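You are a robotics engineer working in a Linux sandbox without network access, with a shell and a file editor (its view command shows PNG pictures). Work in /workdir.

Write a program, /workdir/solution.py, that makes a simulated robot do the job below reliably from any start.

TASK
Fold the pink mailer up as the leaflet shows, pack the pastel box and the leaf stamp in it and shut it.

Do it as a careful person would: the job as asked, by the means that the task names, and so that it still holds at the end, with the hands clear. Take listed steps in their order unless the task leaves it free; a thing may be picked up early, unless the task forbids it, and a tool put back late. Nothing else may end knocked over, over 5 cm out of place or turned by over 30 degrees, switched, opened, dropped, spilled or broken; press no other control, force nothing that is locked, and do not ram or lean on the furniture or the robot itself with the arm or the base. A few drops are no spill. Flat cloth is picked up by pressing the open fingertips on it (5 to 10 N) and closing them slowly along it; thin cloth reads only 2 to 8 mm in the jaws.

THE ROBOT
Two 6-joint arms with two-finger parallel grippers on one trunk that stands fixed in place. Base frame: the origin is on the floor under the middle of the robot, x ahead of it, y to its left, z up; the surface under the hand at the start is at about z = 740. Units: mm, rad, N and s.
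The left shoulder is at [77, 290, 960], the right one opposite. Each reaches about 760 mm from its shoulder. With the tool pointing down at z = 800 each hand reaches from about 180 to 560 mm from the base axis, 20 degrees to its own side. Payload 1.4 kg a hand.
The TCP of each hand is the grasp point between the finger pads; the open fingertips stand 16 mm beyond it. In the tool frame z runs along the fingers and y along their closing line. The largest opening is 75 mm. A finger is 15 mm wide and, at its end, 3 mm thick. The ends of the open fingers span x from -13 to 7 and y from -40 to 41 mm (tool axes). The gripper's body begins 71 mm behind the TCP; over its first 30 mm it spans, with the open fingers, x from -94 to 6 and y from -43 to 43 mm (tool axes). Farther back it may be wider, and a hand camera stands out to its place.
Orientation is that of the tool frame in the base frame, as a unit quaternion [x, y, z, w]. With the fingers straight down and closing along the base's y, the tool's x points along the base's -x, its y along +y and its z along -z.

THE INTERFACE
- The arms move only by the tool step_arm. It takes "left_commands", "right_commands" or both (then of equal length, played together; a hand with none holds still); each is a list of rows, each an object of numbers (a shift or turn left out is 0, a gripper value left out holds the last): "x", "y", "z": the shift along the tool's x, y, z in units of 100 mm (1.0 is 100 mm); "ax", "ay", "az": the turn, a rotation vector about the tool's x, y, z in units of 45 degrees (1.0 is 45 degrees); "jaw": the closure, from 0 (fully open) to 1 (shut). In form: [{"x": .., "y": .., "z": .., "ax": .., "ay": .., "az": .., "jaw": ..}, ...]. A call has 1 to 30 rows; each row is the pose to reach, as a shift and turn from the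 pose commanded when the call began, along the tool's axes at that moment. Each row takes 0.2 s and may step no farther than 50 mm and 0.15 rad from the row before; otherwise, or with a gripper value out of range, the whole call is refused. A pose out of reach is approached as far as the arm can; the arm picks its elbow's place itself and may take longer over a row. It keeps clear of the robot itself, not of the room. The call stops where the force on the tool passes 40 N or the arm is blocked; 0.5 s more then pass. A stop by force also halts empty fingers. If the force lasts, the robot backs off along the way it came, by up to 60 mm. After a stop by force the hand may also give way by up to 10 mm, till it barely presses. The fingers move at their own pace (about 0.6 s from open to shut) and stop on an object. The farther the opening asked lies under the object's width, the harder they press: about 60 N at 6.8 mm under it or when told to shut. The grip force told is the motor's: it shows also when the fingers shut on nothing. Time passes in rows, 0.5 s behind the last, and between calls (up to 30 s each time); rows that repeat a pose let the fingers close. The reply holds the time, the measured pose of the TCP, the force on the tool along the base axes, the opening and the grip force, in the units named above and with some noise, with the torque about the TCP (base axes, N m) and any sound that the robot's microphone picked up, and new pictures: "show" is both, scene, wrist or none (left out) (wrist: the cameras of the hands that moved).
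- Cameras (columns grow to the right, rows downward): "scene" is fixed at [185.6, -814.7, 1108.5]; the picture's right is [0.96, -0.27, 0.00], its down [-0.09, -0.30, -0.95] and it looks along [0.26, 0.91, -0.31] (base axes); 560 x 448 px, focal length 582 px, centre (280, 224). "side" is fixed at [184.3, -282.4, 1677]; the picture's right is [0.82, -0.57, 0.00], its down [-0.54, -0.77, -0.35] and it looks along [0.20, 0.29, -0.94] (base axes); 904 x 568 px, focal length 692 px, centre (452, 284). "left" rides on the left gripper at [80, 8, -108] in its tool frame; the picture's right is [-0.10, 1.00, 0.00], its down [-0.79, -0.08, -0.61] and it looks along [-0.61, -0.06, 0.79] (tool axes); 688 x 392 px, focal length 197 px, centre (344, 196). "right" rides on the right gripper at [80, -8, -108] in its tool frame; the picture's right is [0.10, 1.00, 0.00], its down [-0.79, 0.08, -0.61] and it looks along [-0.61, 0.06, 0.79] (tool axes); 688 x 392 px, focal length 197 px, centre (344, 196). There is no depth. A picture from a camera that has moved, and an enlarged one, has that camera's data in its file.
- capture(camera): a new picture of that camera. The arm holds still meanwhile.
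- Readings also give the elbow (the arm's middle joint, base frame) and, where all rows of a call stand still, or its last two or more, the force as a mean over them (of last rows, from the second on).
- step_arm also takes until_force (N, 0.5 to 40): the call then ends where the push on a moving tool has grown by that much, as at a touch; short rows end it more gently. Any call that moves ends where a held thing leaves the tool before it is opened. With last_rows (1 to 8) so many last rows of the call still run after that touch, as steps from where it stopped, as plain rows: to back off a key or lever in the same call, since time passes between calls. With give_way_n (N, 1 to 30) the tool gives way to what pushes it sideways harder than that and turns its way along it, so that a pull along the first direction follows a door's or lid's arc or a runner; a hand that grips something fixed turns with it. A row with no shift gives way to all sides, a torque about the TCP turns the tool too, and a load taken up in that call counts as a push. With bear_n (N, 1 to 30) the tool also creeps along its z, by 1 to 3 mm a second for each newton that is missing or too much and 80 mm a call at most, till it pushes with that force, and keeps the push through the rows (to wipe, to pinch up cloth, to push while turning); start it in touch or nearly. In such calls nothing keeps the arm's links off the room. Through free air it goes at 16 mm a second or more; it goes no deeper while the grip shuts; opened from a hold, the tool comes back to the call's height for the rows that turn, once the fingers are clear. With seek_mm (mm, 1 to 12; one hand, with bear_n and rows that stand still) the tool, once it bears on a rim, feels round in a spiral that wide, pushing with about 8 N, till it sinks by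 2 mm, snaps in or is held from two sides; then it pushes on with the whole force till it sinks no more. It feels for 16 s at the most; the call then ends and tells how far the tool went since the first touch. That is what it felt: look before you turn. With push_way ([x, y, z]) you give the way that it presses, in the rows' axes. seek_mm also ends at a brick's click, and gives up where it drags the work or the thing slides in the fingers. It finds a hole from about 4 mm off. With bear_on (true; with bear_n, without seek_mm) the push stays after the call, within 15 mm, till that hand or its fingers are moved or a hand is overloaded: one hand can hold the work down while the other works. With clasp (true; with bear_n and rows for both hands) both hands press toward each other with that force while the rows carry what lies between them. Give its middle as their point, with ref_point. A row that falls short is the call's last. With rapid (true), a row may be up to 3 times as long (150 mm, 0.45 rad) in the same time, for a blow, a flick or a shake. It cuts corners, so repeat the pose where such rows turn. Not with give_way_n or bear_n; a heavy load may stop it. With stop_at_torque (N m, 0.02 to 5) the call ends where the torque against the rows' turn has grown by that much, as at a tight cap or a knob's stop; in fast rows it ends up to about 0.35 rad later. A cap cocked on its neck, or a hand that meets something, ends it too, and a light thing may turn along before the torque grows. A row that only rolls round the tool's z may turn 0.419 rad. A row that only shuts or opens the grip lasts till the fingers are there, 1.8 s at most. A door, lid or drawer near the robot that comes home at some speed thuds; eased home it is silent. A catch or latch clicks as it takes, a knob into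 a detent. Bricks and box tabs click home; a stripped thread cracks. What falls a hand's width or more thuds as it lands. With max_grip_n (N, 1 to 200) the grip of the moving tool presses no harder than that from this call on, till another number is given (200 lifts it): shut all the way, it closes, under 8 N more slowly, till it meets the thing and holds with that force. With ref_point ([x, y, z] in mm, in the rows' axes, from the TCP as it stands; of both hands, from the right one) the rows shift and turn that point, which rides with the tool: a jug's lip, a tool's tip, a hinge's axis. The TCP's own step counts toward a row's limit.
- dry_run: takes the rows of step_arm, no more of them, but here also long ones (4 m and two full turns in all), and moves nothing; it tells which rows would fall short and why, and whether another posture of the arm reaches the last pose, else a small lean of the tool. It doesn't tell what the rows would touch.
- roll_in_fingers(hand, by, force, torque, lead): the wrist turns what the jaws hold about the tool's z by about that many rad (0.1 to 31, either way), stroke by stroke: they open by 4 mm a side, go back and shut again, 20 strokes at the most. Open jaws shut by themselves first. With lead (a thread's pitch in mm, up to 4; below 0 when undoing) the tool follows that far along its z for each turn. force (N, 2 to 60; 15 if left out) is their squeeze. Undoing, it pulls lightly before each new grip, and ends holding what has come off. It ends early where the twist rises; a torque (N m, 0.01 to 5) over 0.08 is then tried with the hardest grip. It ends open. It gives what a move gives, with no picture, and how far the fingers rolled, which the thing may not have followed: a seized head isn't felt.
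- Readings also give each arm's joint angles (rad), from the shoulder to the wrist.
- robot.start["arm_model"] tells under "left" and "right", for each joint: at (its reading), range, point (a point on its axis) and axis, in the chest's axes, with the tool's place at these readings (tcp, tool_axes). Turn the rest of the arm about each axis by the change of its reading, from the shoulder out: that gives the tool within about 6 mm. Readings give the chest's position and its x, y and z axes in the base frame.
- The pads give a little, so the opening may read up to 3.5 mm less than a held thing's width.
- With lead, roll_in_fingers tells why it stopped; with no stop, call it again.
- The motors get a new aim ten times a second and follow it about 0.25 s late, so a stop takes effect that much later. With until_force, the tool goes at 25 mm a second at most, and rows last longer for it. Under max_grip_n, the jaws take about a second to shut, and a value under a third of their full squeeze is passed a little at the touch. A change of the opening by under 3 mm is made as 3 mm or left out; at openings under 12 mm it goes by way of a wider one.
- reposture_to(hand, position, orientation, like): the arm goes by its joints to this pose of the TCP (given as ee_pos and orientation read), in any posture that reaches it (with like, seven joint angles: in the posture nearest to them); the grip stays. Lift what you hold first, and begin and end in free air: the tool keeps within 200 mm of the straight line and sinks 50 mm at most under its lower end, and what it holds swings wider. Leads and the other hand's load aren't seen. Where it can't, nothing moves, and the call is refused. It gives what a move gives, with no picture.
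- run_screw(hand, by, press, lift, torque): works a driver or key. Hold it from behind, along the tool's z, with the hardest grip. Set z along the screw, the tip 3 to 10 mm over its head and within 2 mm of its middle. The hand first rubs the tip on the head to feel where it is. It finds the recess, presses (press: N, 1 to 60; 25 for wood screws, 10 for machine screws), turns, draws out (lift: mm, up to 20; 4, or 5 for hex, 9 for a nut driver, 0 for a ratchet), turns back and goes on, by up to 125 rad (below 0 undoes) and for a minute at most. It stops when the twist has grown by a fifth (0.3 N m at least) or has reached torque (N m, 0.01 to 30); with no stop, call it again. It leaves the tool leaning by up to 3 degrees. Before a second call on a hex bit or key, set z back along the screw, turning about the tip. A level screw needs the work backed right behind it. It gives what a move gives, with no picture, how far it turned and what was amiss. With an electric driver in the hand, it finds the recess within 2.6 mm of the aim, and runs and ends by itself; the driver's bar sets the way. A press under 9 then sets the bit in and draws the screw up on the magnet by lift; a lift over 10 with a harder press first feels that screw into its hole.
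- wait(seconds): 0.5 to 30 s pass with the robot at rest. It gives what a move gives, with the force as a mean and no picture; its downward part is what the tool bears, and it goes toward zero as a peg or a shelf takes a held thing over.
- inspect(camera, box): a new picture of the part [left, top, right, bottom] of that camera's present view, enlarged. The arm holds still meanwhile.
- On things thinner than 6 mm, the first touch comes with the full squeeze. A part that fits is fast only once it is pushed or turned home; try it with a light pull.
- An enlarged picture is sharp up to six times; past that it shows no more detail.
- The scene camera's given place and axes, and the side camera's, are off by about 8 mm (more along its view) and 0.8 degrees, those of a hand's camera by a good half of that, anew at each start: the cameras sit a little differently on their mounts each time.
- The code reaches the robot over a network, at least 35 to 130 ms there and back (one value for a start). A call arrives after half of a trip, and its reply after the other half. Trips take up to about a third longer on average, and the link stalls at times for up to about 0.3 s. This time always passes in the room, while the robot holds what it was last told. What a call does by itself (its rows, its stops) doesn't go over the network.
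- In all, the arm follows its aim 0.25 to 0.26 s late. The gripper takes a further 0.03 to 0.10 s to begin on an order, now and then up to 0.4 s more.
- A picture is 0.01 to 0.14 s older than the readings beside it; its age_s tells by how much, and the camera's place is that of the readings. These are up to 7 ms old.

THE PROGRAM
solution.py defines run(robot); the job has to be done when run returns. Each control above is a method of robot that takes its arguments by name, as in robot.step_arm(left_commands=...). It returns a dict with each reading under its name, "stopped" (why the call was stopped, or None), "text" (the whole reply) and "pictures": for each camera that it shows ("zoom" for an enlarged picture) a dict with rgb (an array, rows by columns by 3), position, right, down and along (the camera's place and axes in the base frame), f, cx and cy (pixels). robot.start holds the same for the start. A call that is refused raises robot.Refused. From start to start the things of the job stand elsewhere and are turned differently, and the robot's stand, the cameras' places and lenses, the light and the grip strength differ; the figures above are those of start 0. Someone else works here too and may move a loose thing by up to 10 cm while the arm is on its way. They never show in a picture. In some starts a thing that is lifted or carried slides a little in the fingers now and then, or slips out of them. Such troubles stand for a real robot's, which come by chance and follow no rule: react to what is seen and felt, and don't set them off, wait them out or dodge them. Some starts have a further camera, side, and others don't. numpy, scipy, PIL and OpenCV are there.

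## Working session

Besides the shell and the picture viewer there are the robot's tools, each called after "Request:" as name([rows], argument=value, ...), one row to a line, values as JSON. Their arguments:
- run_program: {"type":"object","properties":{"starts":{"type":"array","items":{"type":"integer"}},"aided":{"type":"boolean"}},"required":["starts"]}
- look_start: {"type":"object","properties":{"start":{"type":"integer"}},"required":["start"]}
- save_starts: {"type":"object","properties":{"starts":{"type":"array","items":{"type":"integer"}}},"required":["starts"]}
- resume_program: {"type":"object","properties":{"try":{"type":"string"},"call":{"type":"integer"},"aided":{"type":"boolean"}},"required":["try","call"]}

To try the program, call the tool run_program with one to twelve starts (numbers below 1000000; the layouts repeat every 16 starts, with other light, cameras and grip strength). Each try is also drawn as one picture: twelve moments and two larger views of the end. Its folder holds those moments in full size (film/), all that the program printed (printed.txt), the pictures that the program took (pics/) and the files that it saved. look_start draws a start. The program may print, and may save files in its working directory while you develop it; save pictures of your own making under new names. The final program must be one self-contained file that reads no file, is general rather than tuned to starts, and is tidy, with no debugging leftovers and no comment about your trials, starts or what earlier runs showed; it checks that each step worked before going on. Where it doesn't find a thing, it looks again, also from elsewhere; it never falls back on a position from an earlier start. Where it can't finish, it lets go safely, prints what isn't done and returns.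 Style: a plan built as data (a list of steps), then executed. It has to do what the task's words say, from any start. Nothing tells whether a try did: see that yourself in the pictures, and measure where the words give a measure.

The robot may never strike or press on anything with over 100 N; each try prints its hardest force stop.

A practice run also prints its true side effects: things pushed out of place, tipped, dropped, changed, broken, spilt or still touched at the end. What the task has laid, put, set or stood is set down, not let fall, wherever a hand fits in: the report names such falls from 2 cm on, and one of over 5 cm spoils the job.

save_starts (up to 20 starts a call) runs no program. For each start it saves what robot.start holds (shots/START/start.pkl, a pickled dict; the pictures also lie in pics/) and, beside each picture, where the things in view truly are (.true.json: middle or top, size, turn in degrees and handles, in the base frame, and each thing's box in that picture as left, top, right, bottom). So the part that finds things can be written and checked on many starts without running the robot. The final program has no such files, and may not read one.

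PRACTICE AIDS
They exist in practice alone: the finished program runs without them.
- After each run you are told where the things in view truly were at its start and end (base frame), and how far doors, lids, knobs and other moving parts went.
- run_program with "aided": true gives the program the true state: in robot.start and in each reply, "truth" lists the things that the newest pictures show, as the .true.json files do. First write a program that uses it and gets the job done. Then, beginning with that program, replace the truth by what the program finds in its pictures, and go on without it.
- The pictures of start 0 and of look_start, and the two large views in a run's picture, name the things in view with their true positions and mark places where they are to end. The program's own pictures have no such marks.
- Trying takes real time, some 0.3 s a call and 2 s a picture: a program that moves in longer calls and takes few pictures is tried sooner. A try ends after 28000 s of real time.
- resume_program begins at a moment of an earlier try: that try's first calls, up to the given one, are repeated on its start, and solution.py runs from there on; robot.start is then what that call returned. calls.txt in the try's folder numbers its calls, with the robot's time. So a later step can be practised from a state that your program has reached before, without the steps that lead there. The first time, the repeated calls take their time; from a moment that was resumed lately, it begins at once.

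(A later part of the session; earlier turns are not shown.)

```bash
cd /workdir; awk -F'[][]' '$2>=303 && $2<=318' runs/082_start110/log.txt | cut -c1-120 | sed -E 's/  +/ /g' | tail -6; ./op 'set_front 12' 082 200 | sed -E 's/\[[0-9]+\] set_front 12//; s/ f .*//' | tr '\n' ';'; echo; for s in 100 101; do grep -E "TEXT|TROUBLE" runs/082_start$s/log.txt | grep -v click | cut -c1-140; done; grep -E "seat_wall 12|roll_wall 15" runs/082_start100/log.txt | cut -c1-130 | sed -E 's/  +/ /g'
```

```text
[312] park 11 M420,-10,-3,0 ro=0 | L -26,200,131 m -1,0,1 f 0,0,0
[315] LOOK 413,-6,-3 err [-6.7 3.9 0.1] F=54-5 3s
[315]866s STEP 5 set the front wall upright
[316] hold_strip 3 F=50 | L -9,145,2 m -4,4,-4 f 0,0,-20 w68.0 F24
[317] set_front 11 | R -94,-52,20 m -2,-2,0 f 0,0,-1
[318] set_front 12 M425,-11,-1,0 F=113 | R -34,-54,35 m -7,-4,-3 f 4,0,-3
100  F=130 | R -25,-48,37 m 1,2,-1;101  F=130 | R -27,-50,37 m 0,0,-1;108  F=130 | R -26,-47,38 m 1,3,0;109  F=129 | R -28,-51,36 m -1,-1,-2;110  M425,-11,-1,0 F=113 | R -34,-54,35 m -7,-4,-3;110  F=124 | R -31,-50,37 m -4,0,-1;111  F=130 | R -25,-49,38 m 2,1,0;112  F=131 | R -24,-48,38 m 2,2,0;113  M409,-3,-4,0 F=118 | R -32,-52,36 m -5,-2,-2;114  F=127 | R -26,-50,38 m 1,0,0;115  F=128 | R -27,-49,38 m 0,1,0;118  F=131 | R -25,-49,37 m 2,1,-1;119  F=128 | R -27,-48,37 m 0,2,-1;
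[306] roll_wall 15 M404,-7,-6,0 li=60 | R -8,60,24 m -2,1,1 f 2,4,-3 w21.8
[307] seat_wall 12 M407,-5,-8,0 | R -2,38,4 m -2,-5,-2 f 2,3,-19 w21.4 F22
[345] roll_wall 15 M400,-8,0,0 rt=99 ri=59 | L -10,-61,23 m -4,-2,-1 f 1,-2,-1 w22.1
[346] seat_wall 12 M402,-9,0,0 | L -8,-40,1 m -9,3,-4 f 3,-2,-18 w21.8 F20
```

```bash
cd /workdir; ls; ls ex dev old; wc -l dev/*.py
```

```text
build.py
dev
ex
lg
old
op
pics
runs
shots
solution.py
start0
tools
v
dev:
a_geom.py
b_arm.py
c_pic.py
d_flat.py
e_model.py
f_things.py
h_job.py
i_carry.py
j_fold.py
k_plan.py
z_dev.py

ex:
1.py
10.py
11.py
12.py
13.py
14.py
15.py
16.py
17.py
18.py
19.py
2.py
20.py
21.py
22.py
23.py
24.py
25.py
26.py
27.py
28.py
29.py
3.py
30.py
31.py
32.py
33.py
34.py
35.py
36.py
37.py
38.py
39.py
4.py
40.py
41.py
42.py
43.py
5.py
6.py
7.py
71.py
72.py
73.py
8.py
9.py
body.py
f1.py
f2.py
g1.py

old:
base.py
dev1
e1.py
e2.py
e3.py
final_081.py
kin.py
v078
v079
v080
vis.py
    74 dev/a_geom.py
   332 dev/b_arm.py
   175 dev/c_pic.py
   134 dev/d_flat.py
   185 dev/e_model.py
   110 dev/f_things.py
   191 dev/h_job.py
   233 dev/i_carry.py
   433 dev/j_fold.py
   114 dev/k_plan.py
   130 dev/z_dev.py
  2111 total
```

```bash
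cd /workdir; cat ex/g1.py; cat dev/j_fold.py
```

```text
def bend_strip(job, name):
    def at(outer, rolled, along, tilt, force=1.0, under=2.5):
        R = job.box.turned(0, 20, -SIDE[name] * tilt)
        return rolling(job.box, name, outer, rolled, -18, along, under, R, force)
    b,s=job.box,SIDE[name]
    first = at(0, 0, 85, 52, 0, -8)
    job.go(name, Aim(first.p + 20 * UP, first.R, 0, ZERO, 0), first, at(0, 0, 48, 52, 0, -8), speed=10)
    job.go(name, at(25, 10, 45, 52), at(45, 10, 25, 52), at(65, 5, 0, 50), at(90, 0, -16, 48, 4), speed=8)
    job.go(name, at(90, 12, 2, 46, 4), at(90, 40, 6, 46, 5), speed=5)
    last=at(90, 88, 11, 46, 7)
    job.go(name, at(90, 66, 8, 46, 6), replace(last,push=last.push+b.way(0,-s*2,0)), speed=4, hold=3)
def roll_wall(job, name):
    b, s, far = job.box, SIDE[name], OTHER[name]
    def at(angle, along=48, force=2.4, u=-6):
        return rolling(b, name, 90, angle, u, along, 2.5, b.turned(s * 8, 32, s * 30), force)
    first = at(70, 28, 0, -2)
    job.go(far, Aim(push=ZERO), Aim(job.arms[far].aim.p + b.way(-15, -s * 9, 55)),
           Aim(b.at(-22, -s * 40, 100), first.R, 0), Aim(first.p + 15 * UP))
    held=at(100, 24, 4, -2)
    job.go(far, first, replace(held,push=held.push+b.way(0,-s*2,0)), speed=4, hold=1)
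    job.go(name, Aim(b.at(-16, s * 80, 74), push=ZERO), Aim(b.at(-14, s * 101, 74), b.turned(0, 20, -s * 48)), Aim(b.at(-10, s * 101, 52)),
           Aim(b.at(-8, s * 92, 45), push=b.way(0, -s * 2.5, 0)), speed=11)
    job.check(name, 11, "the side wall has sprung back")
    job.way_back[far] = [Aim(gap=0, finger=0), Aim(b.at(-22, s * 12, 50)), Aim(b.at(-25, -s * 40, 100))]
    job.go(far, at(108,36), at(122,46), at(140), *[replace(at(angle, 46), gap=22, finger=s) for angle in (145, 156)], speed=6)
PLAN[9]=replace(PLAN[9],tries=1,needs=())
_lift=lift_strip
def lift_strip(job,name):
    if sum(job.box.folds[f"{name} {p}"] for p in STRIP)<20: _lift(job,name)
# ----------------------------------------------------------------------------------------------
# Holding and moving the mailer
# ----------------------------------------------------------------------------------------------
FRONT, BACK, TUCK = -51.6, 51.6, 212.2      # the creases, along u on the flat blank
INNER, STRIP_END, RIM_HEIGHT = 156.1, 215.7, 66.5
STRIP = ("outer wall", "wall top", "inner wall")
STANDING = 78       # an outer wall stays up this far only with its inner wall's tab caught
TUCKED = 65         # the lid stays down this far only with its tuck flap behind the front wall


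def hold_strip(job, name):
    """Press the mailer down by its flat side strip."""
    b, s = job.box, SIDE[name]
    job.go(name, Aim(b.at(-5, s * 160, 80), b.turned(s * 90, 0, -s * 22), 68), Aim(b.at(-5, s * 141, 20)),
           Aim(b.at(-5, s * 141, 6)), Aim(push=-22 * UP), speed=25)


def hold_floor(job, name):
    """Press the mailer down from inside."""
    b, s = job.box, SIDE[name]
    job.go(name, Aim(b.at(-25, s * 190, 120), b.turned(-s * 90, 14, -s * 27), 22), Aim(b.at(-16, s * 48, 100)),
           Aim(b.at(2, s * 33, 20)), Aim(b.at(5, s * 33, 8)), Aim(push=-16 * UP), speed=25)
    job.check(name, 20, "the hand does not get into the mailer")


def hold_rim(job, name, u=12):
    """Press the mailer down with the back of a finger laid on a finished side wall."""
    b, s = job.box, SIDE[name]
    top = b.at(u, s * 82.5, RIM_HEIGHT + 2)
    job.go(name, Aim(top + b.way(0, s * 60, 30), b.turned(0, 0, -s * 70), 0), Aim(top + 9 * UP), speed=20)
    job.go(name, Aim(top, push=-4 * UP), Aim(), Aim(push=-15 * UP), speed=5)
    job.check(name, 18, "the hand has missed the side wall")


def grip_front(job, name, beside=44, height=42, tilt=42, push=0):
    """Take the front wall by its faces; the outer finger stands it up if it leans outwards."""
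    b, s = job.box, SIDE[name]
    R, p = b.turned(-s * 90, 0, -s * tilt), b.at(FRONT, s * beside, height)
    lean = max(61 * math.cos(b.folds["front"] * DEG), 0)
    wide = p - b.way(lean / 2, 0, 0)
    over = wide - R[:, 2] * (80 - height) / -R[2, 2]
    job.go(name, Aim(over + b.way(-10, s * 60, 25), R, 26 + lean), Aim(over), Aim(wide), speed=25)
    job.go(name, Aim(p, gap=26), Aim(gap=CARD, shut=True), Aim(), Aim(), Aim(push=-push * UP),
           speed=8, hold=2, max_grip_n=40)
    if not 1 < job.arms[name].width < 7:
        raise Trouble("the front wall is not in the fingers")
    return job.arms[name].aim


def stands_right(job, within=(10, 15, 5)):
    return (np.abs(job.box.pose - workplaces(job)[0]) < within).all()


def slide_blank(job):
    """Slide the flat blank to its workplace under a fingertip of each hand."""
    start, goal = job.box.pose, workplaces(job)[0]
    boxes = [Mailer(start + t * (goal - start)) for t in np.linspace(0, 1, 6)]
    tracks = {}
    for name, s in SIDE.items():
        R = attitude(-s * 80, 0, -s * 20)

        def ease(spot):
            points = [b.at(spot[0], s * spot[1], CARD) for b in boxes]
            return min(min(job.arms[name].room(p, R), 0.2, (p[0] - 205) / 200) for p in points) - 2e-4 * abs(spot[0])
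        u, v = max([(0, 119), (30, 119), (-30, 119), (0, 185), (82, 108), (-82, 108), (160, 100)], key=ease)
        tracks[name] = [b.at(u, s * v, CARD + tip_depth(R)) for b in boxes]
        job.go(name, Aim(tracks[name][0] + 90 * UP, R, 0), Aim(tracks[name][0] + 8 * UP))
    job.rig.move({n: [Aim(track[0]), Aim(push=-5 * UP)] for n, track in tracks.items()}, speed=5)
    job.rig.move({n: [Aim(p, push=3.6 * unit(p - q) - 5 * UP) for q, p in zip(track, track[1:])]
                  for n, track in tracks.items()}, speed=8, hold=2)
    job.rig.move({n: [Aim(push=ZERO), Aim(track[-1] + 30 * UP)] for n, track in tracks.items()}, speed=10)
    job.box = boxes[-1]


def drag_mailer(job):
    """Draw the mailer to its workplace by the front wall."""
    b = job.box
    name = "right" if 10 < b.folds["left outer wall"] < STANDING else "left"
    held = grip_front(job, name, height=42 if b.folds[name + " front ear"] > 30 else 25)
    goal = workplaces(job)[0] - (24 * math.cos(b.folds["front"] * DEG), 0, 0)     # the wall will spring back
    boxes = [Mailer(b.pose + t * (goal - b.pose), b.folds) for t in (0.33, 0.67, 1)]
    job.go(name, *[Aim(m.at(*b.local(held.p)), m.axes @ b.axes.T @ held.R) for m in boxes], speed=10, hold=2)
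    job.box = boxes[-1]


# ----------------------------------------------------------------------------------------------
# Folding. Card springs back, so each crease is folded well beyond its angle and held there.
# ----------------------------------------------------------------------------------------------
def pushing(box, panel, u, v, under, R, force):
    """Shut fingertips `under` mm off a panel's outer face, pushing it the way it folds."""
    return Aim(box.at(u, v, -under, panel), R, 0.0, box.way(0, 0, force, panel), 0)


def swung(aim, point, axis, angle, share=1.0):
    """An aim swung round an axis through a point; the tool turns by a share of that angle."""
    return Aim(point + rot(axis * angle * DEG) @ (aim.p - point), rot(axis * share * angle * DEG) @ aim.R)


def raise_front(job):
    """One finger pins the floor behind the crease, the other takes the wall's edge, and the hand
    leans over. Each round leaves the wall higher, till the jaws close on its faces."""
    b = job.box
    name = "right" if b.pose[2] < -15 else "left"
    arm, s, pin = job.arms[name], SIDE[name], b.at(FRONT + 8, 48, CARD)

    def leaning(angle):
        return b.axes @ ry(angle * DEG) @ attitude(-s * 90, 0, -s * 0.8 * max(angle, 0))
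    stand_aside(job, OTHER[name])
    job.go(name, Aim(pin + 90 * UP, leaning(0), 75, finger=s), Aim(pin + 6 * UP))
    for _ in range(5):
        job.rig.settle(name)
        job.go(name, Aim(pin, leaning(-4.5)), Aim(push=-13 * UP), speed=5)
        job.go(name, Aim(gap=69, shut=True), hold=6, max_grip_n=7)
        job.go(name, Aim(push=-17 * UP), Aim(pin, leaning(20), arm.width), speed=5, max_grip_n=11)
        upright = arm.width < 22
        job.go(name, Aim(pin, leaning(35 if upright else 42), arm.width), speed=5, max_grip_n=40 if upright else 11)
        job.rig.wait(4)
        if arm.width < 12:
            job.go(name, Aim(push=-4 * UP), Aim(pin + 4 * UP, leaning(0), CARD, ZERO), speed=8)
            break
        job.go(name, Aim(gap=min(arm.width + 30, 75), shut=False), Aim(gap=75, push=ZERO), Aim(),
               speed=8, max_grip_n=15)
        job.go(name, Aim(pin + b.way(2, 0, 5), leaning(0)), speed=8, max_grip_n=200)


def raise_back(job):
    """Pin the back wall down and swing the floor up by the front wall, which creases the back one."""
    b, axis = job.box, job.box.way(0, 1, 0)
    held = grip_front(job, "left", beside=50, height=8, tilt=35)
    job.go("right", Aim(b.at(85, -70, 70), b.turned(90, -5, 36), 0), Aim(b.at(76, -50, 11), b.turned(90, -17, 36)),
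           Aim(b.at(74, -50, 6), push=-16 * UP), speed=25)

    def lifted(*angles):
        return [swung(held, b.at(BACK, 0, CARD / 2), axis, a, 0.12) for a in angles]
    away = [Aim(push=ZERO), Aim(b.at(100, -110, 70), b.turned(70, 0, 45)), Aim(b.at(90, -230, 120), b.turned(0, 8, 55))]
    job.way_back["right"] = away + [Aim(b.at(10, -180, 120), b.turned(0, 8, 25)), Aim(b.at(0, -175, 6))]    # floor down
    job.go("left", *lifted(15, 30, 45, 60, 75, 90, 105), speed=10)
    job.rig.wait(7)
    job.go("left", *lifted(90, 75, 62), speed=10)
    job.go("right", *away)
    job.go("left", *lifted(45, 30, 15, 0), Aim(push=-8 * UP), speed=10)
    job.way_back.clear()
    job.go("left", *[swung(held, b.at(FRONT, 0, CARD / 2), axis, a) for a in (20, 35, 44)], speed=6, hold=12)
    job.go("left", swung(held, b.at(FRONT, 0, CARD / 2), axis, -20), speed=8)


def set_back(job):
    """Reach under the lid, and push the back wall over as far as its ears let it go."""
    b = job.box
    table = table_of((45, 70, 85, 100, 112, 122, 145), (155, 155, 150, 115, 70, 46, 44), (22, 12, 7, 6, 6, 5, 3),
                     (8, 0, -5, -5, 0, 0, 0), (66, 62, 58, 52, 46, 42, 30), (0.5, 1, 1.2, 1.6, 2.5, 4, 4))

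    def at(angle, share=1.0, out=0):
        along, under, ahead, tilt, force = table(angle)
        return pushing(b.folded({"back": angle}), "back", BACK + along, -45 - out, under,
                       b.turned(0, ahead, tilt), force * share)

    def low(angle, force, out=0):
        return pushing(b.folded({"back": angle}), "back", BACK + 46, -45 - out, 6, b.turned(0, -5, 45), force)
    first = min(b.folds["back"], 45)
    hold_strip(job, "left")
    job.go("right", at(first, 0, 125), at(first, 0), speed=20)
    job.go("right", *[at(angle) for angle in (58, 70, 85, 100, 112, 122, 132)], speed=10)
    job.go("right", Aim(at(145).p, at(145).R, push=b.way(-4, 0, -13)), speed=4)
    job.rig.wait(9)
    job.go("right", at(135), at(122, 0.6), low(100, 1), low(85, 0), low(68, 0), low(68, 0, 130), speed=14)


def set_front(job):
    """Push the front wall over as far as its ears let it go."""
    b = job.box
    table = table_of((40, 90, 120, 145), (6, 3, 3, 3), (12, 10, 16, 20), (0, 3, 4, 4))

    def at(angle, share=1.0):
        under, ahead, force = table(angle)
        return pushing(b.folded({"front": angle}), "front", FRONT - 44, -50, under,
                       b.turned(90, ahead, 18), force * share)
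    first = at(min(b.folds["front"] - 15, 40), 0)
    hold_strip(job, "left")
    job.go("right", Aim(first.p + b.way(-10, -30, 80), first.R), first, speed=25)
    job.go("right", *[at(angle) for angle in (60, 75, 90, 110, 130)], speed=8)
    job.go("right", Aim(at(145).p, at(145).R, push=b.way(6, 0, -17)), speed=4)
    job.rig.wait(9)
    job.go("right", at(135), at(120, 0.6), at(100, 0.2), at(85, 0), at(65, 0), speed=14)


def fold_ears(job, name):
    """Sweep the two ears of one side round, nearly flat against their walls."""
    b, s = job.box, SIDE[name]
    angles = (-25, 15, 55, 90, 125, 155)
    tables = {"back": table_of(angles, (10, 10, 15, 45, 65, 78), (-8, -6, 12, 20, 20, 25), (42, 42, 46, 40, 32, 24)),
              "front": table_of(angles, (60, 60, 60, 60, 70, 78), (28, 26, 18, 10, 0, -8), (15, 20, 30, 33, 28, 22))}
    hold_strip(job, OTHER[name])
    for wall, u in (("back", BACK + 13), ("front", FRONT - 13)):
        ear = f"{name} {wall} ear"

        def at(angle, force=1.3):
            roll, ahead, tilt = tables[wall](angle)
            return pushing(b.folded({ear: angle}), ear, u, s * 123, 5, b.turned(s * roll, ahead, -s * tilt), force)
        if b.folds[ear] < 75:
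            first, last = at(min(b.folds[ear], 0) - 20, 0), at(75, 0)
            job.go(name, Aim(first.p + b.way(-15, s * 65, 50), first.R, 0), Aim(first.p + b.way(0, s * 35, 5)), first)
            job.go(name, *[at(angle) for angle in (-10, 15, 35, 55, 75, 90, 110, 125, 140, 155)], speed=8, hold=12)
            job.go(name, at(125, 0), at(100, 0), last, Aim(last.p + b.way(0, s * 70, 60)), speed=14)


def square_walls(job):
    """Push the front and back walls upright again, so that the ears lie low enough to be covered."""
    b = job.box

    def front(angle, force):
        return pushing(b.folded({"front": angle}), "front", FRONT - 45, 65, 4, b.turned(70, 8, -25), force)

    def back(angle, force, out=0):
        return pushing(b.folded({"back": angle}), "back", BACK + 50, 55 + out, 6, b.turned(0, -5, -45), force)
    hold_strip(job, "right")
    job.go("left", Aim(back(60, 0, 120).p + 40 * UP, back(60, 0).R), back(60, 0, 70), back(60, 0), speed=20)
    job.go("left", back(78, 1), back(94, 4), speed=6, hold=10)
    job.go("left", back(80, 0), back(62, 0), back(62, 0, 80), Aim(b.at(0, 190, 100)), speed=20)
    first = front(50, 0)
    job.go("left", Aim(first.p + b.way(0, 90, 50), first.R), Aim(first.p + b.way(0, 40, 0)), first, speed=20)
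    job.go("left", front(75, 1), front(94, 4), speed=6, hold=10)
    job.go("left", front(80, 0), first, Aim(first.p + b.way(0, 110, 50)), speed=20)


def lift_strip(job, name):
    """Raise a flat side strip by the friction of one pad on its edge, so that it stays off the table."""
    b, s, outer, wall = job.box, SIDE[name], name + " outer wall", name + " inner wall"
    R = b.turned(0, 6, -s * 12)

    def edge(angle, out=0, force=4):
        m = b.folded({outer: angle, name + " wall top": 0, wall: 0})
        return Aim(m.at(-24, s * (STRIP_END + out), 1, wall), push=m.way(0, -s * force, min(angle / 5, 1), wall))
    p = edge(0, 10).p
    job.go(name, Aim(p + 80 * UP, R, 60, finger=s))
    for down, inwards in ((3, 6), (2, 8), (5, 9), (3, 10)):
        job.go(name, Aim(p + 10 * UP))
        job.go(name, Aim(p - UP, push=-(down + 1) * UP), speed=5)
        job.go(name, Aim(edge(0).p - UP, push=edge(0, 0, inwards).push - down * UP), speed=3, hold=2)
        job.go(name, *[edge(angle) for angle in (5, 15, 28, 42)], speed=5, hold=12)
        job.go(name, edge(25, 0, 1), edge(15, 20, 0), speed=10)
        if job.glance(name, between(outer, 0, 24, 2))[outer] > 7:
            return
    raise Trouble("the side strip stays on the table")


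def rolling(box, name, outer, rolled, u, along, under, R, force):
    """Fingertips on a side strip whose inner wall is rolled by that angle from its outer wall."""
    top = np.interp(rolled, (0, 30, 60, 90, 120, 160, 180), (0, 15, 42, 65, 78, 79, 75))
    m = box.folded({name + " outer wall": outer, name + " wall top": top, name + " inner wall": rolled - top})
    return pushing(m, name + " inner wall", u, SIDE[name] * (INNER + along), under, R, force)


def bend_strip(job, name):
    """Reach under a raised side strip, stand its outer wall up and bend its inner wall level."""
    def at(outer, rolled, along, tilt, force=1.0, under=2.5):
        R = job.box.turned(0, 20, -SIDE[name] * tilt)
        return rolling(job.box, name, outer, rolled, -16, along, under, R, force)
    first = at(0, 0, 85, 52, 0, -8)
    job.go(name, Aim(first.p + 20 * UP, first.R, 0, ZERO, 0), first, at(0, 0, 48, 52, 0, -8), speed=10)
    job.go(name, at(25, 10, 45, 52), at(50, 15, 42, 50), at(75, 15, 36, 45), at(89, 25, 30, 45, 1.5),
           at(89, 58, 25, 42, 2.5), at(90, 88, 22, 40, 4), speed=8)
    job.check(name, 15, "the fingers have missed the side strip")


def flatten_strip(job, name):
    """Hook a side strip that has sprung back, and press it flat till its creases have lost their set."""
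    b, s, far = job.box, SIDE[name], OTHER[name]

    def at(v, height, tilt, outwards=0, down=0):
        return Aim(b.at(-12, s * v, height), b.turned(0, 30, s * tilt), 0, b.way(0, s * outwards, -down), 0)
    if far in job.latched:
        hold_rim(job, far, u=-5)
    else:
        hold_strip(job, far)
    job.go(name, at(170, 155, -5), at(35, 145, 12), at(35, 54, 18))
    job.go(name, at(60, 60, 18, 1), at(76, 67, 18, 2), at(100, 65, 15, 2), at(140, 45, 8, 2, 1), at(172, 22, 0, 1, 2),
           at(190, 5, -8, 0, 7), speed=8)
    job.rig.wait(15)
    job.go(name, at(200, 30, -8), at(215, 70, -10), speed=12)


def is_open(job, name):
    """Whether a side strip lies straight enough to be folded from the start, or stands already."""
    outer, top, inner = (job.box.folds[f"{name} {part}"] for part in STRIP)
    return outer >= STANDING or outer + top + inner < 80


def roll_wall(job, name):
    """The far hand takes the inner wall over and rolls it down, against the near hand outside."""
    b, s, far = job.box, SIDE[name], OTHER[name]

    def at(angle, along=48, force=2.4, u=-6):
        return rolling(b, name, 90, angle, u, along, 2.5, b.turned(s * 8, 32, s * 30), force)
    first = at(88, 50, 0, -10)
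    job.go(far, Aim(push=ZERO), Aim(job.arms[far].aim.p + b.way(-15, -s * 9, 55)),
           Aim(b.at(-22, -s * 40, 100), first.R, 0), Aim(first.p + 15 * UP))
    job.go(far, first, at(105, 49, 2, -10), speed=5)
    job.go(name, Aim(push=ZERO, finger=0), Aim(b.at(-14, s * 64, 76)),
           Aim(b.at(-14, s * 100, 78), b.turned(0, 20, -s * 48), 0), Aim(b.at(-10, s * 100, 50)),
           Aim(b.at(-8, s * 92, 45), push=b.way(0, -s * 1.5, 0)), speed=8)
    job.check(name, 11, "the side wall has sprung back")
    job.way_back[far] = [Aim(gap=0, finger=0), Aim(b.at(-22, s * 12, 50)), Aim(b.at(-25, -s * 40, 100))]
    job.go(far, at(122), at(140), *[replace(at(angle, 46), gap=22, finger=s) for angle in (145, 156)], speed=6)


def seat_wall(job, name):
    """The far hand stands one finger on the floor and opens, which pushes the inner wall home against
    the near hand. That one then presses the wall's top till the tab clicks into its slot."""
    b, s, far = job.box, SIDE[name], OTHER[name]
    top, foot, clicks = b.at(-32, s * 77, RIM_HEIGHT), b.at(1, s * 43, 5.5), job.rig.clicks

    def spread(gap):
        job.go(far, *[Aim(foot, gap=g) for g in np.arange(gap, job.arms[far].aim.gap, -3.5)[::-1] for _ in range(2)],
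               speed=3, hold=1, max_grip_n=36)

    def squeeze(force, down):
        job.rig.move({far: Aim(push=b.way(0, s * force, -down)), name: Aim(push=b.way(0, -s * force, 0))}, speed=4)
    job.go(far, Aim(foot + 3 * UP, finger=-s), Aim(foot, push=b.way(0, s, -6)), Aim(push=-16 * UP), speed=4, hold=1)
    job.go(name, Aim(b.at(-6, s * 92, 28)), speed=6)
    squeeze(11, 16)
    spread(50)
    squeeze(0, 19)
    job.go(name, Aim(b.at(-12, s * 101, 50)), Aim(b.at(-24, s * 100, 75)),
           Aim(top + 7 * UP, b.turned(0, 11, -s * 58)), speed=10)
    for gap, beside in ((55, 0), (60, 3), (None, -2)):
        job.go(name, Aim(top + b.way(0, s * beside, 0), push=-4 * UP), Aim(push=-25 * UP), speed=3, hold=2)
        job.go(far, Aim(gap=job.arms[far].width - 7), speed=3, hold=5, max_grip_n=3)
        if job.rig.clicks > clicks or not gap:
            break
        job.go(name, Aim(push=ZERO), Aim(top + 8 * UP), speed=10)
        spread(gap)
    job.go(far, Aim(foot, gap=12), Aim(push=ZERO), *job.way_back.pop(far), speed=15, max_grip_n=200)


def fold_side(job, name):
    clicks, outer = job.rig.clicks, job.box.folds[name + " outer wall"]
    try:
        if outer < STANDING:
            hold_floor(job, OTHER[name])
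            if outer < 11:
                lift_strip(job, name)
            bend_strip(job, name)
        roll_wall(job, name)
        seat_wall(job, name)
    finally:
        if job.rig.clicks > clicks:
            job.latched.add(name)


def fold_wing(job, name):
    """Sweep a wing round, nearly flat against the lid, which gives way a little meanwhile."""
    b, s, wing = job.box, SIDE[name], name + " wing"
    table = table_of((-25, 15, 55, 90, 125, 170), (0, 6, 8, 4, -1, -4), (117, 117, 118, 117, 116, 115),
                     (8, 6, 4, 4, 4, 4), (28, 28, 28, 30, 40, 58), (18, 20, 22, 25, 34, 42), (66, 63, 60, 56, 48, 36))

    def at(angle, force=2.3):
        give, v, under, roll, ahead, tilt = table(angle)
        m = b.folded({wing: angle, "lid": b.folds["lid"] + give * min(force, 1)})
        return pushing(m, wing, 152, s * v, under, b.turned(s * roll, ahead, -s * tilt), force)
    grip_front(job, OTHER[name], push=8)
    first, last = at(-25, 0), at(75, 0)
    job.go(name, Aim(first.p + b.way(0, s * 70, 30), first.R, 0), first)
    job.go(name, *[at(angle) for angle in (-5, 15, 35, 55, 75, 90, 110, 125, 140, 155, 168)], speed=8, hold=14)
    job.go(name, at(140, 0), at(120, 0), at(100, 0), last, Aim(last.p + b.way(0, s * 70, 30)), speed=14)


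def fold_tuck(job):
    """Take the tuck flap by its faces and curl it over, swinging the lid back to make room."""
    b, slant = job.box, 40 * DEG

    def at(lid, tuck, along=24):
        m = b.folded({"lid": lid, "tuck": tuck})
        z, y = m.way(-math.cos(slant), math.sin(slant), 0, "tuck"), m.way(0, 0, 1, "tuck")
        return Aim(m.at(TUCK + along, -10, CARD / 2, "tuck"), np.c_[np.cross(y, z), y, z])
    grip_front(job, "left", push=8)
    now = b.folds["lid"], b.folds["tuck"]
    job.go("right", Aim(b.at(20, -170, 240), at(*now).R, 44), at(*now, 75), at(*now))
    job.go("right", Aim(gap=CARD, shut=True), hold=4, max_grip_n=40)
    if not 1 < job.arms["right"].width < 7:
        raise Trouble("the tuck flap is not in the fingers")
    curl = [(-13, 17), (-25, 35), (-35, 52), (-45, 70), (-53, 87), (-60, 105), (-63, 122), (-65, 140)]
    job.go("right", *[at(lid, tuck) for lid, tuck in curl if tuck > now[1]], speed=10)
    job.rig.wait(4)
    job.go("right", at(-58, 118), at(-45, 95), at(-30, 80), at(-15, 75), speed=12)
    job.go("right", Aim(gap=36, shut=False), Aim(), at(-15, 75, 85), Aim(b.at(-40, -160, 200), b.turned(-20, 15, 30)),
           speed=25, max_grip_n=200)


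def shut_lid(job):
    """One finger brings the lid down; the other bends the tuck flap in behind the front wall."""
    b, v = job.box, 35

    def axes(angle):
        return b.axes @ ry(-angle * DEG) @ attitude(90, 0, 12)

    def behind(lid, angle, back, force=1.6, gap=75, v=v):
        m, under = b.folded({"lid": lid}), 0.5 + max(0, back * math.sin((angle - lid) * DEG))
        return Aim(m.at(TUCK - back, v, -under, "lid"), axes(angle), gap, m.way(0, 0, force, "lid"), -1)

    def pinch(lid, tuck, back, down):
        m = b.folded({"lid": lid, "tuck": tuck})
        p = m.at(TUCK - back, v, -0.5, "lid")
        span = (p - m.at(TUCK + down, v, -0.5, "tuck")) @ b.axes
        push = m.way(0, 0, 2.3, "lid") + m.way(0, 0, np.clip((tuck - b.folds["tuck"]) / 3, 0, 4), "tuck")
        return Aim(p, axes(math.degrees(math.atan2(span[2], span[0]))), np.linalg.norm(span), push, -1)
    hold_rim(job, "left")
    lid = b.folds["lid"]
    first = behind(lid - 5, 16, 22, 0, v=-v) if lid < TUCKED else behind(lid - 8, 15, 24, 0, 55)
    job.go("right", Aim(first.p + b.way(0, -110, 62), first.R, first.gap, finger=-1), Aim(first.p + 62 * UP), speed=25)
    job.go("right", first, speed=12)
    if lid < TUCKED:
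        job.go("right", *[behind(lid, angle, 22, v=across) for lid, angle, across in
                          np.linspace((lid, 16, -v), (15, 8, v), 4)[1:]], speed=8)
        job.go("right", behind(30, 4, 20), behind(47, -2, 18), pinch(47, b.folds["tuck"] - 4, 20, 34), speed=6, hold=2)
        job.go("right", pinch(47, 95, 22, 31), pinch(47, 110, 23, 30), pinch(47, 122, 24, 30), speed=4, hold=1)
        job.go("right", pinch(58, 118, 24, 30), pinch(66, 112, 24, 29), pinch(72, 107, 24, 28), speed=4, hold=1)
    job.go("right", behind(73, 25, 24, 3, 50), behind(82, 15, 24, 4, 55), behind(90, 8, 24, 6, 55), speed=4, hold=3)
    job.go("right", Aim(push=ZERO), Aim(b.at(-26, v, 110)), Aim(b.at(-40, -150, 130)), speed=20)


def is_shut(job):
    """Seen from low at the side, a lid that is ajar stands out against the table."""
    b = job.box
    if b.folds["lid"] < TUCKED:
        return False
    job.go("left", Aim(b.at(-25, 150, 70), b.turned(0, 0, -62)))
    picture = job.picture("left")
    job.park()
    shut, ajar = (picture.cover(b.folded({"lid": lid, "tuck": 179 - lid})) > 0 for lid in (88, 80))
    return picture.pink[ajar & ~shut].mean() < 0.3
```

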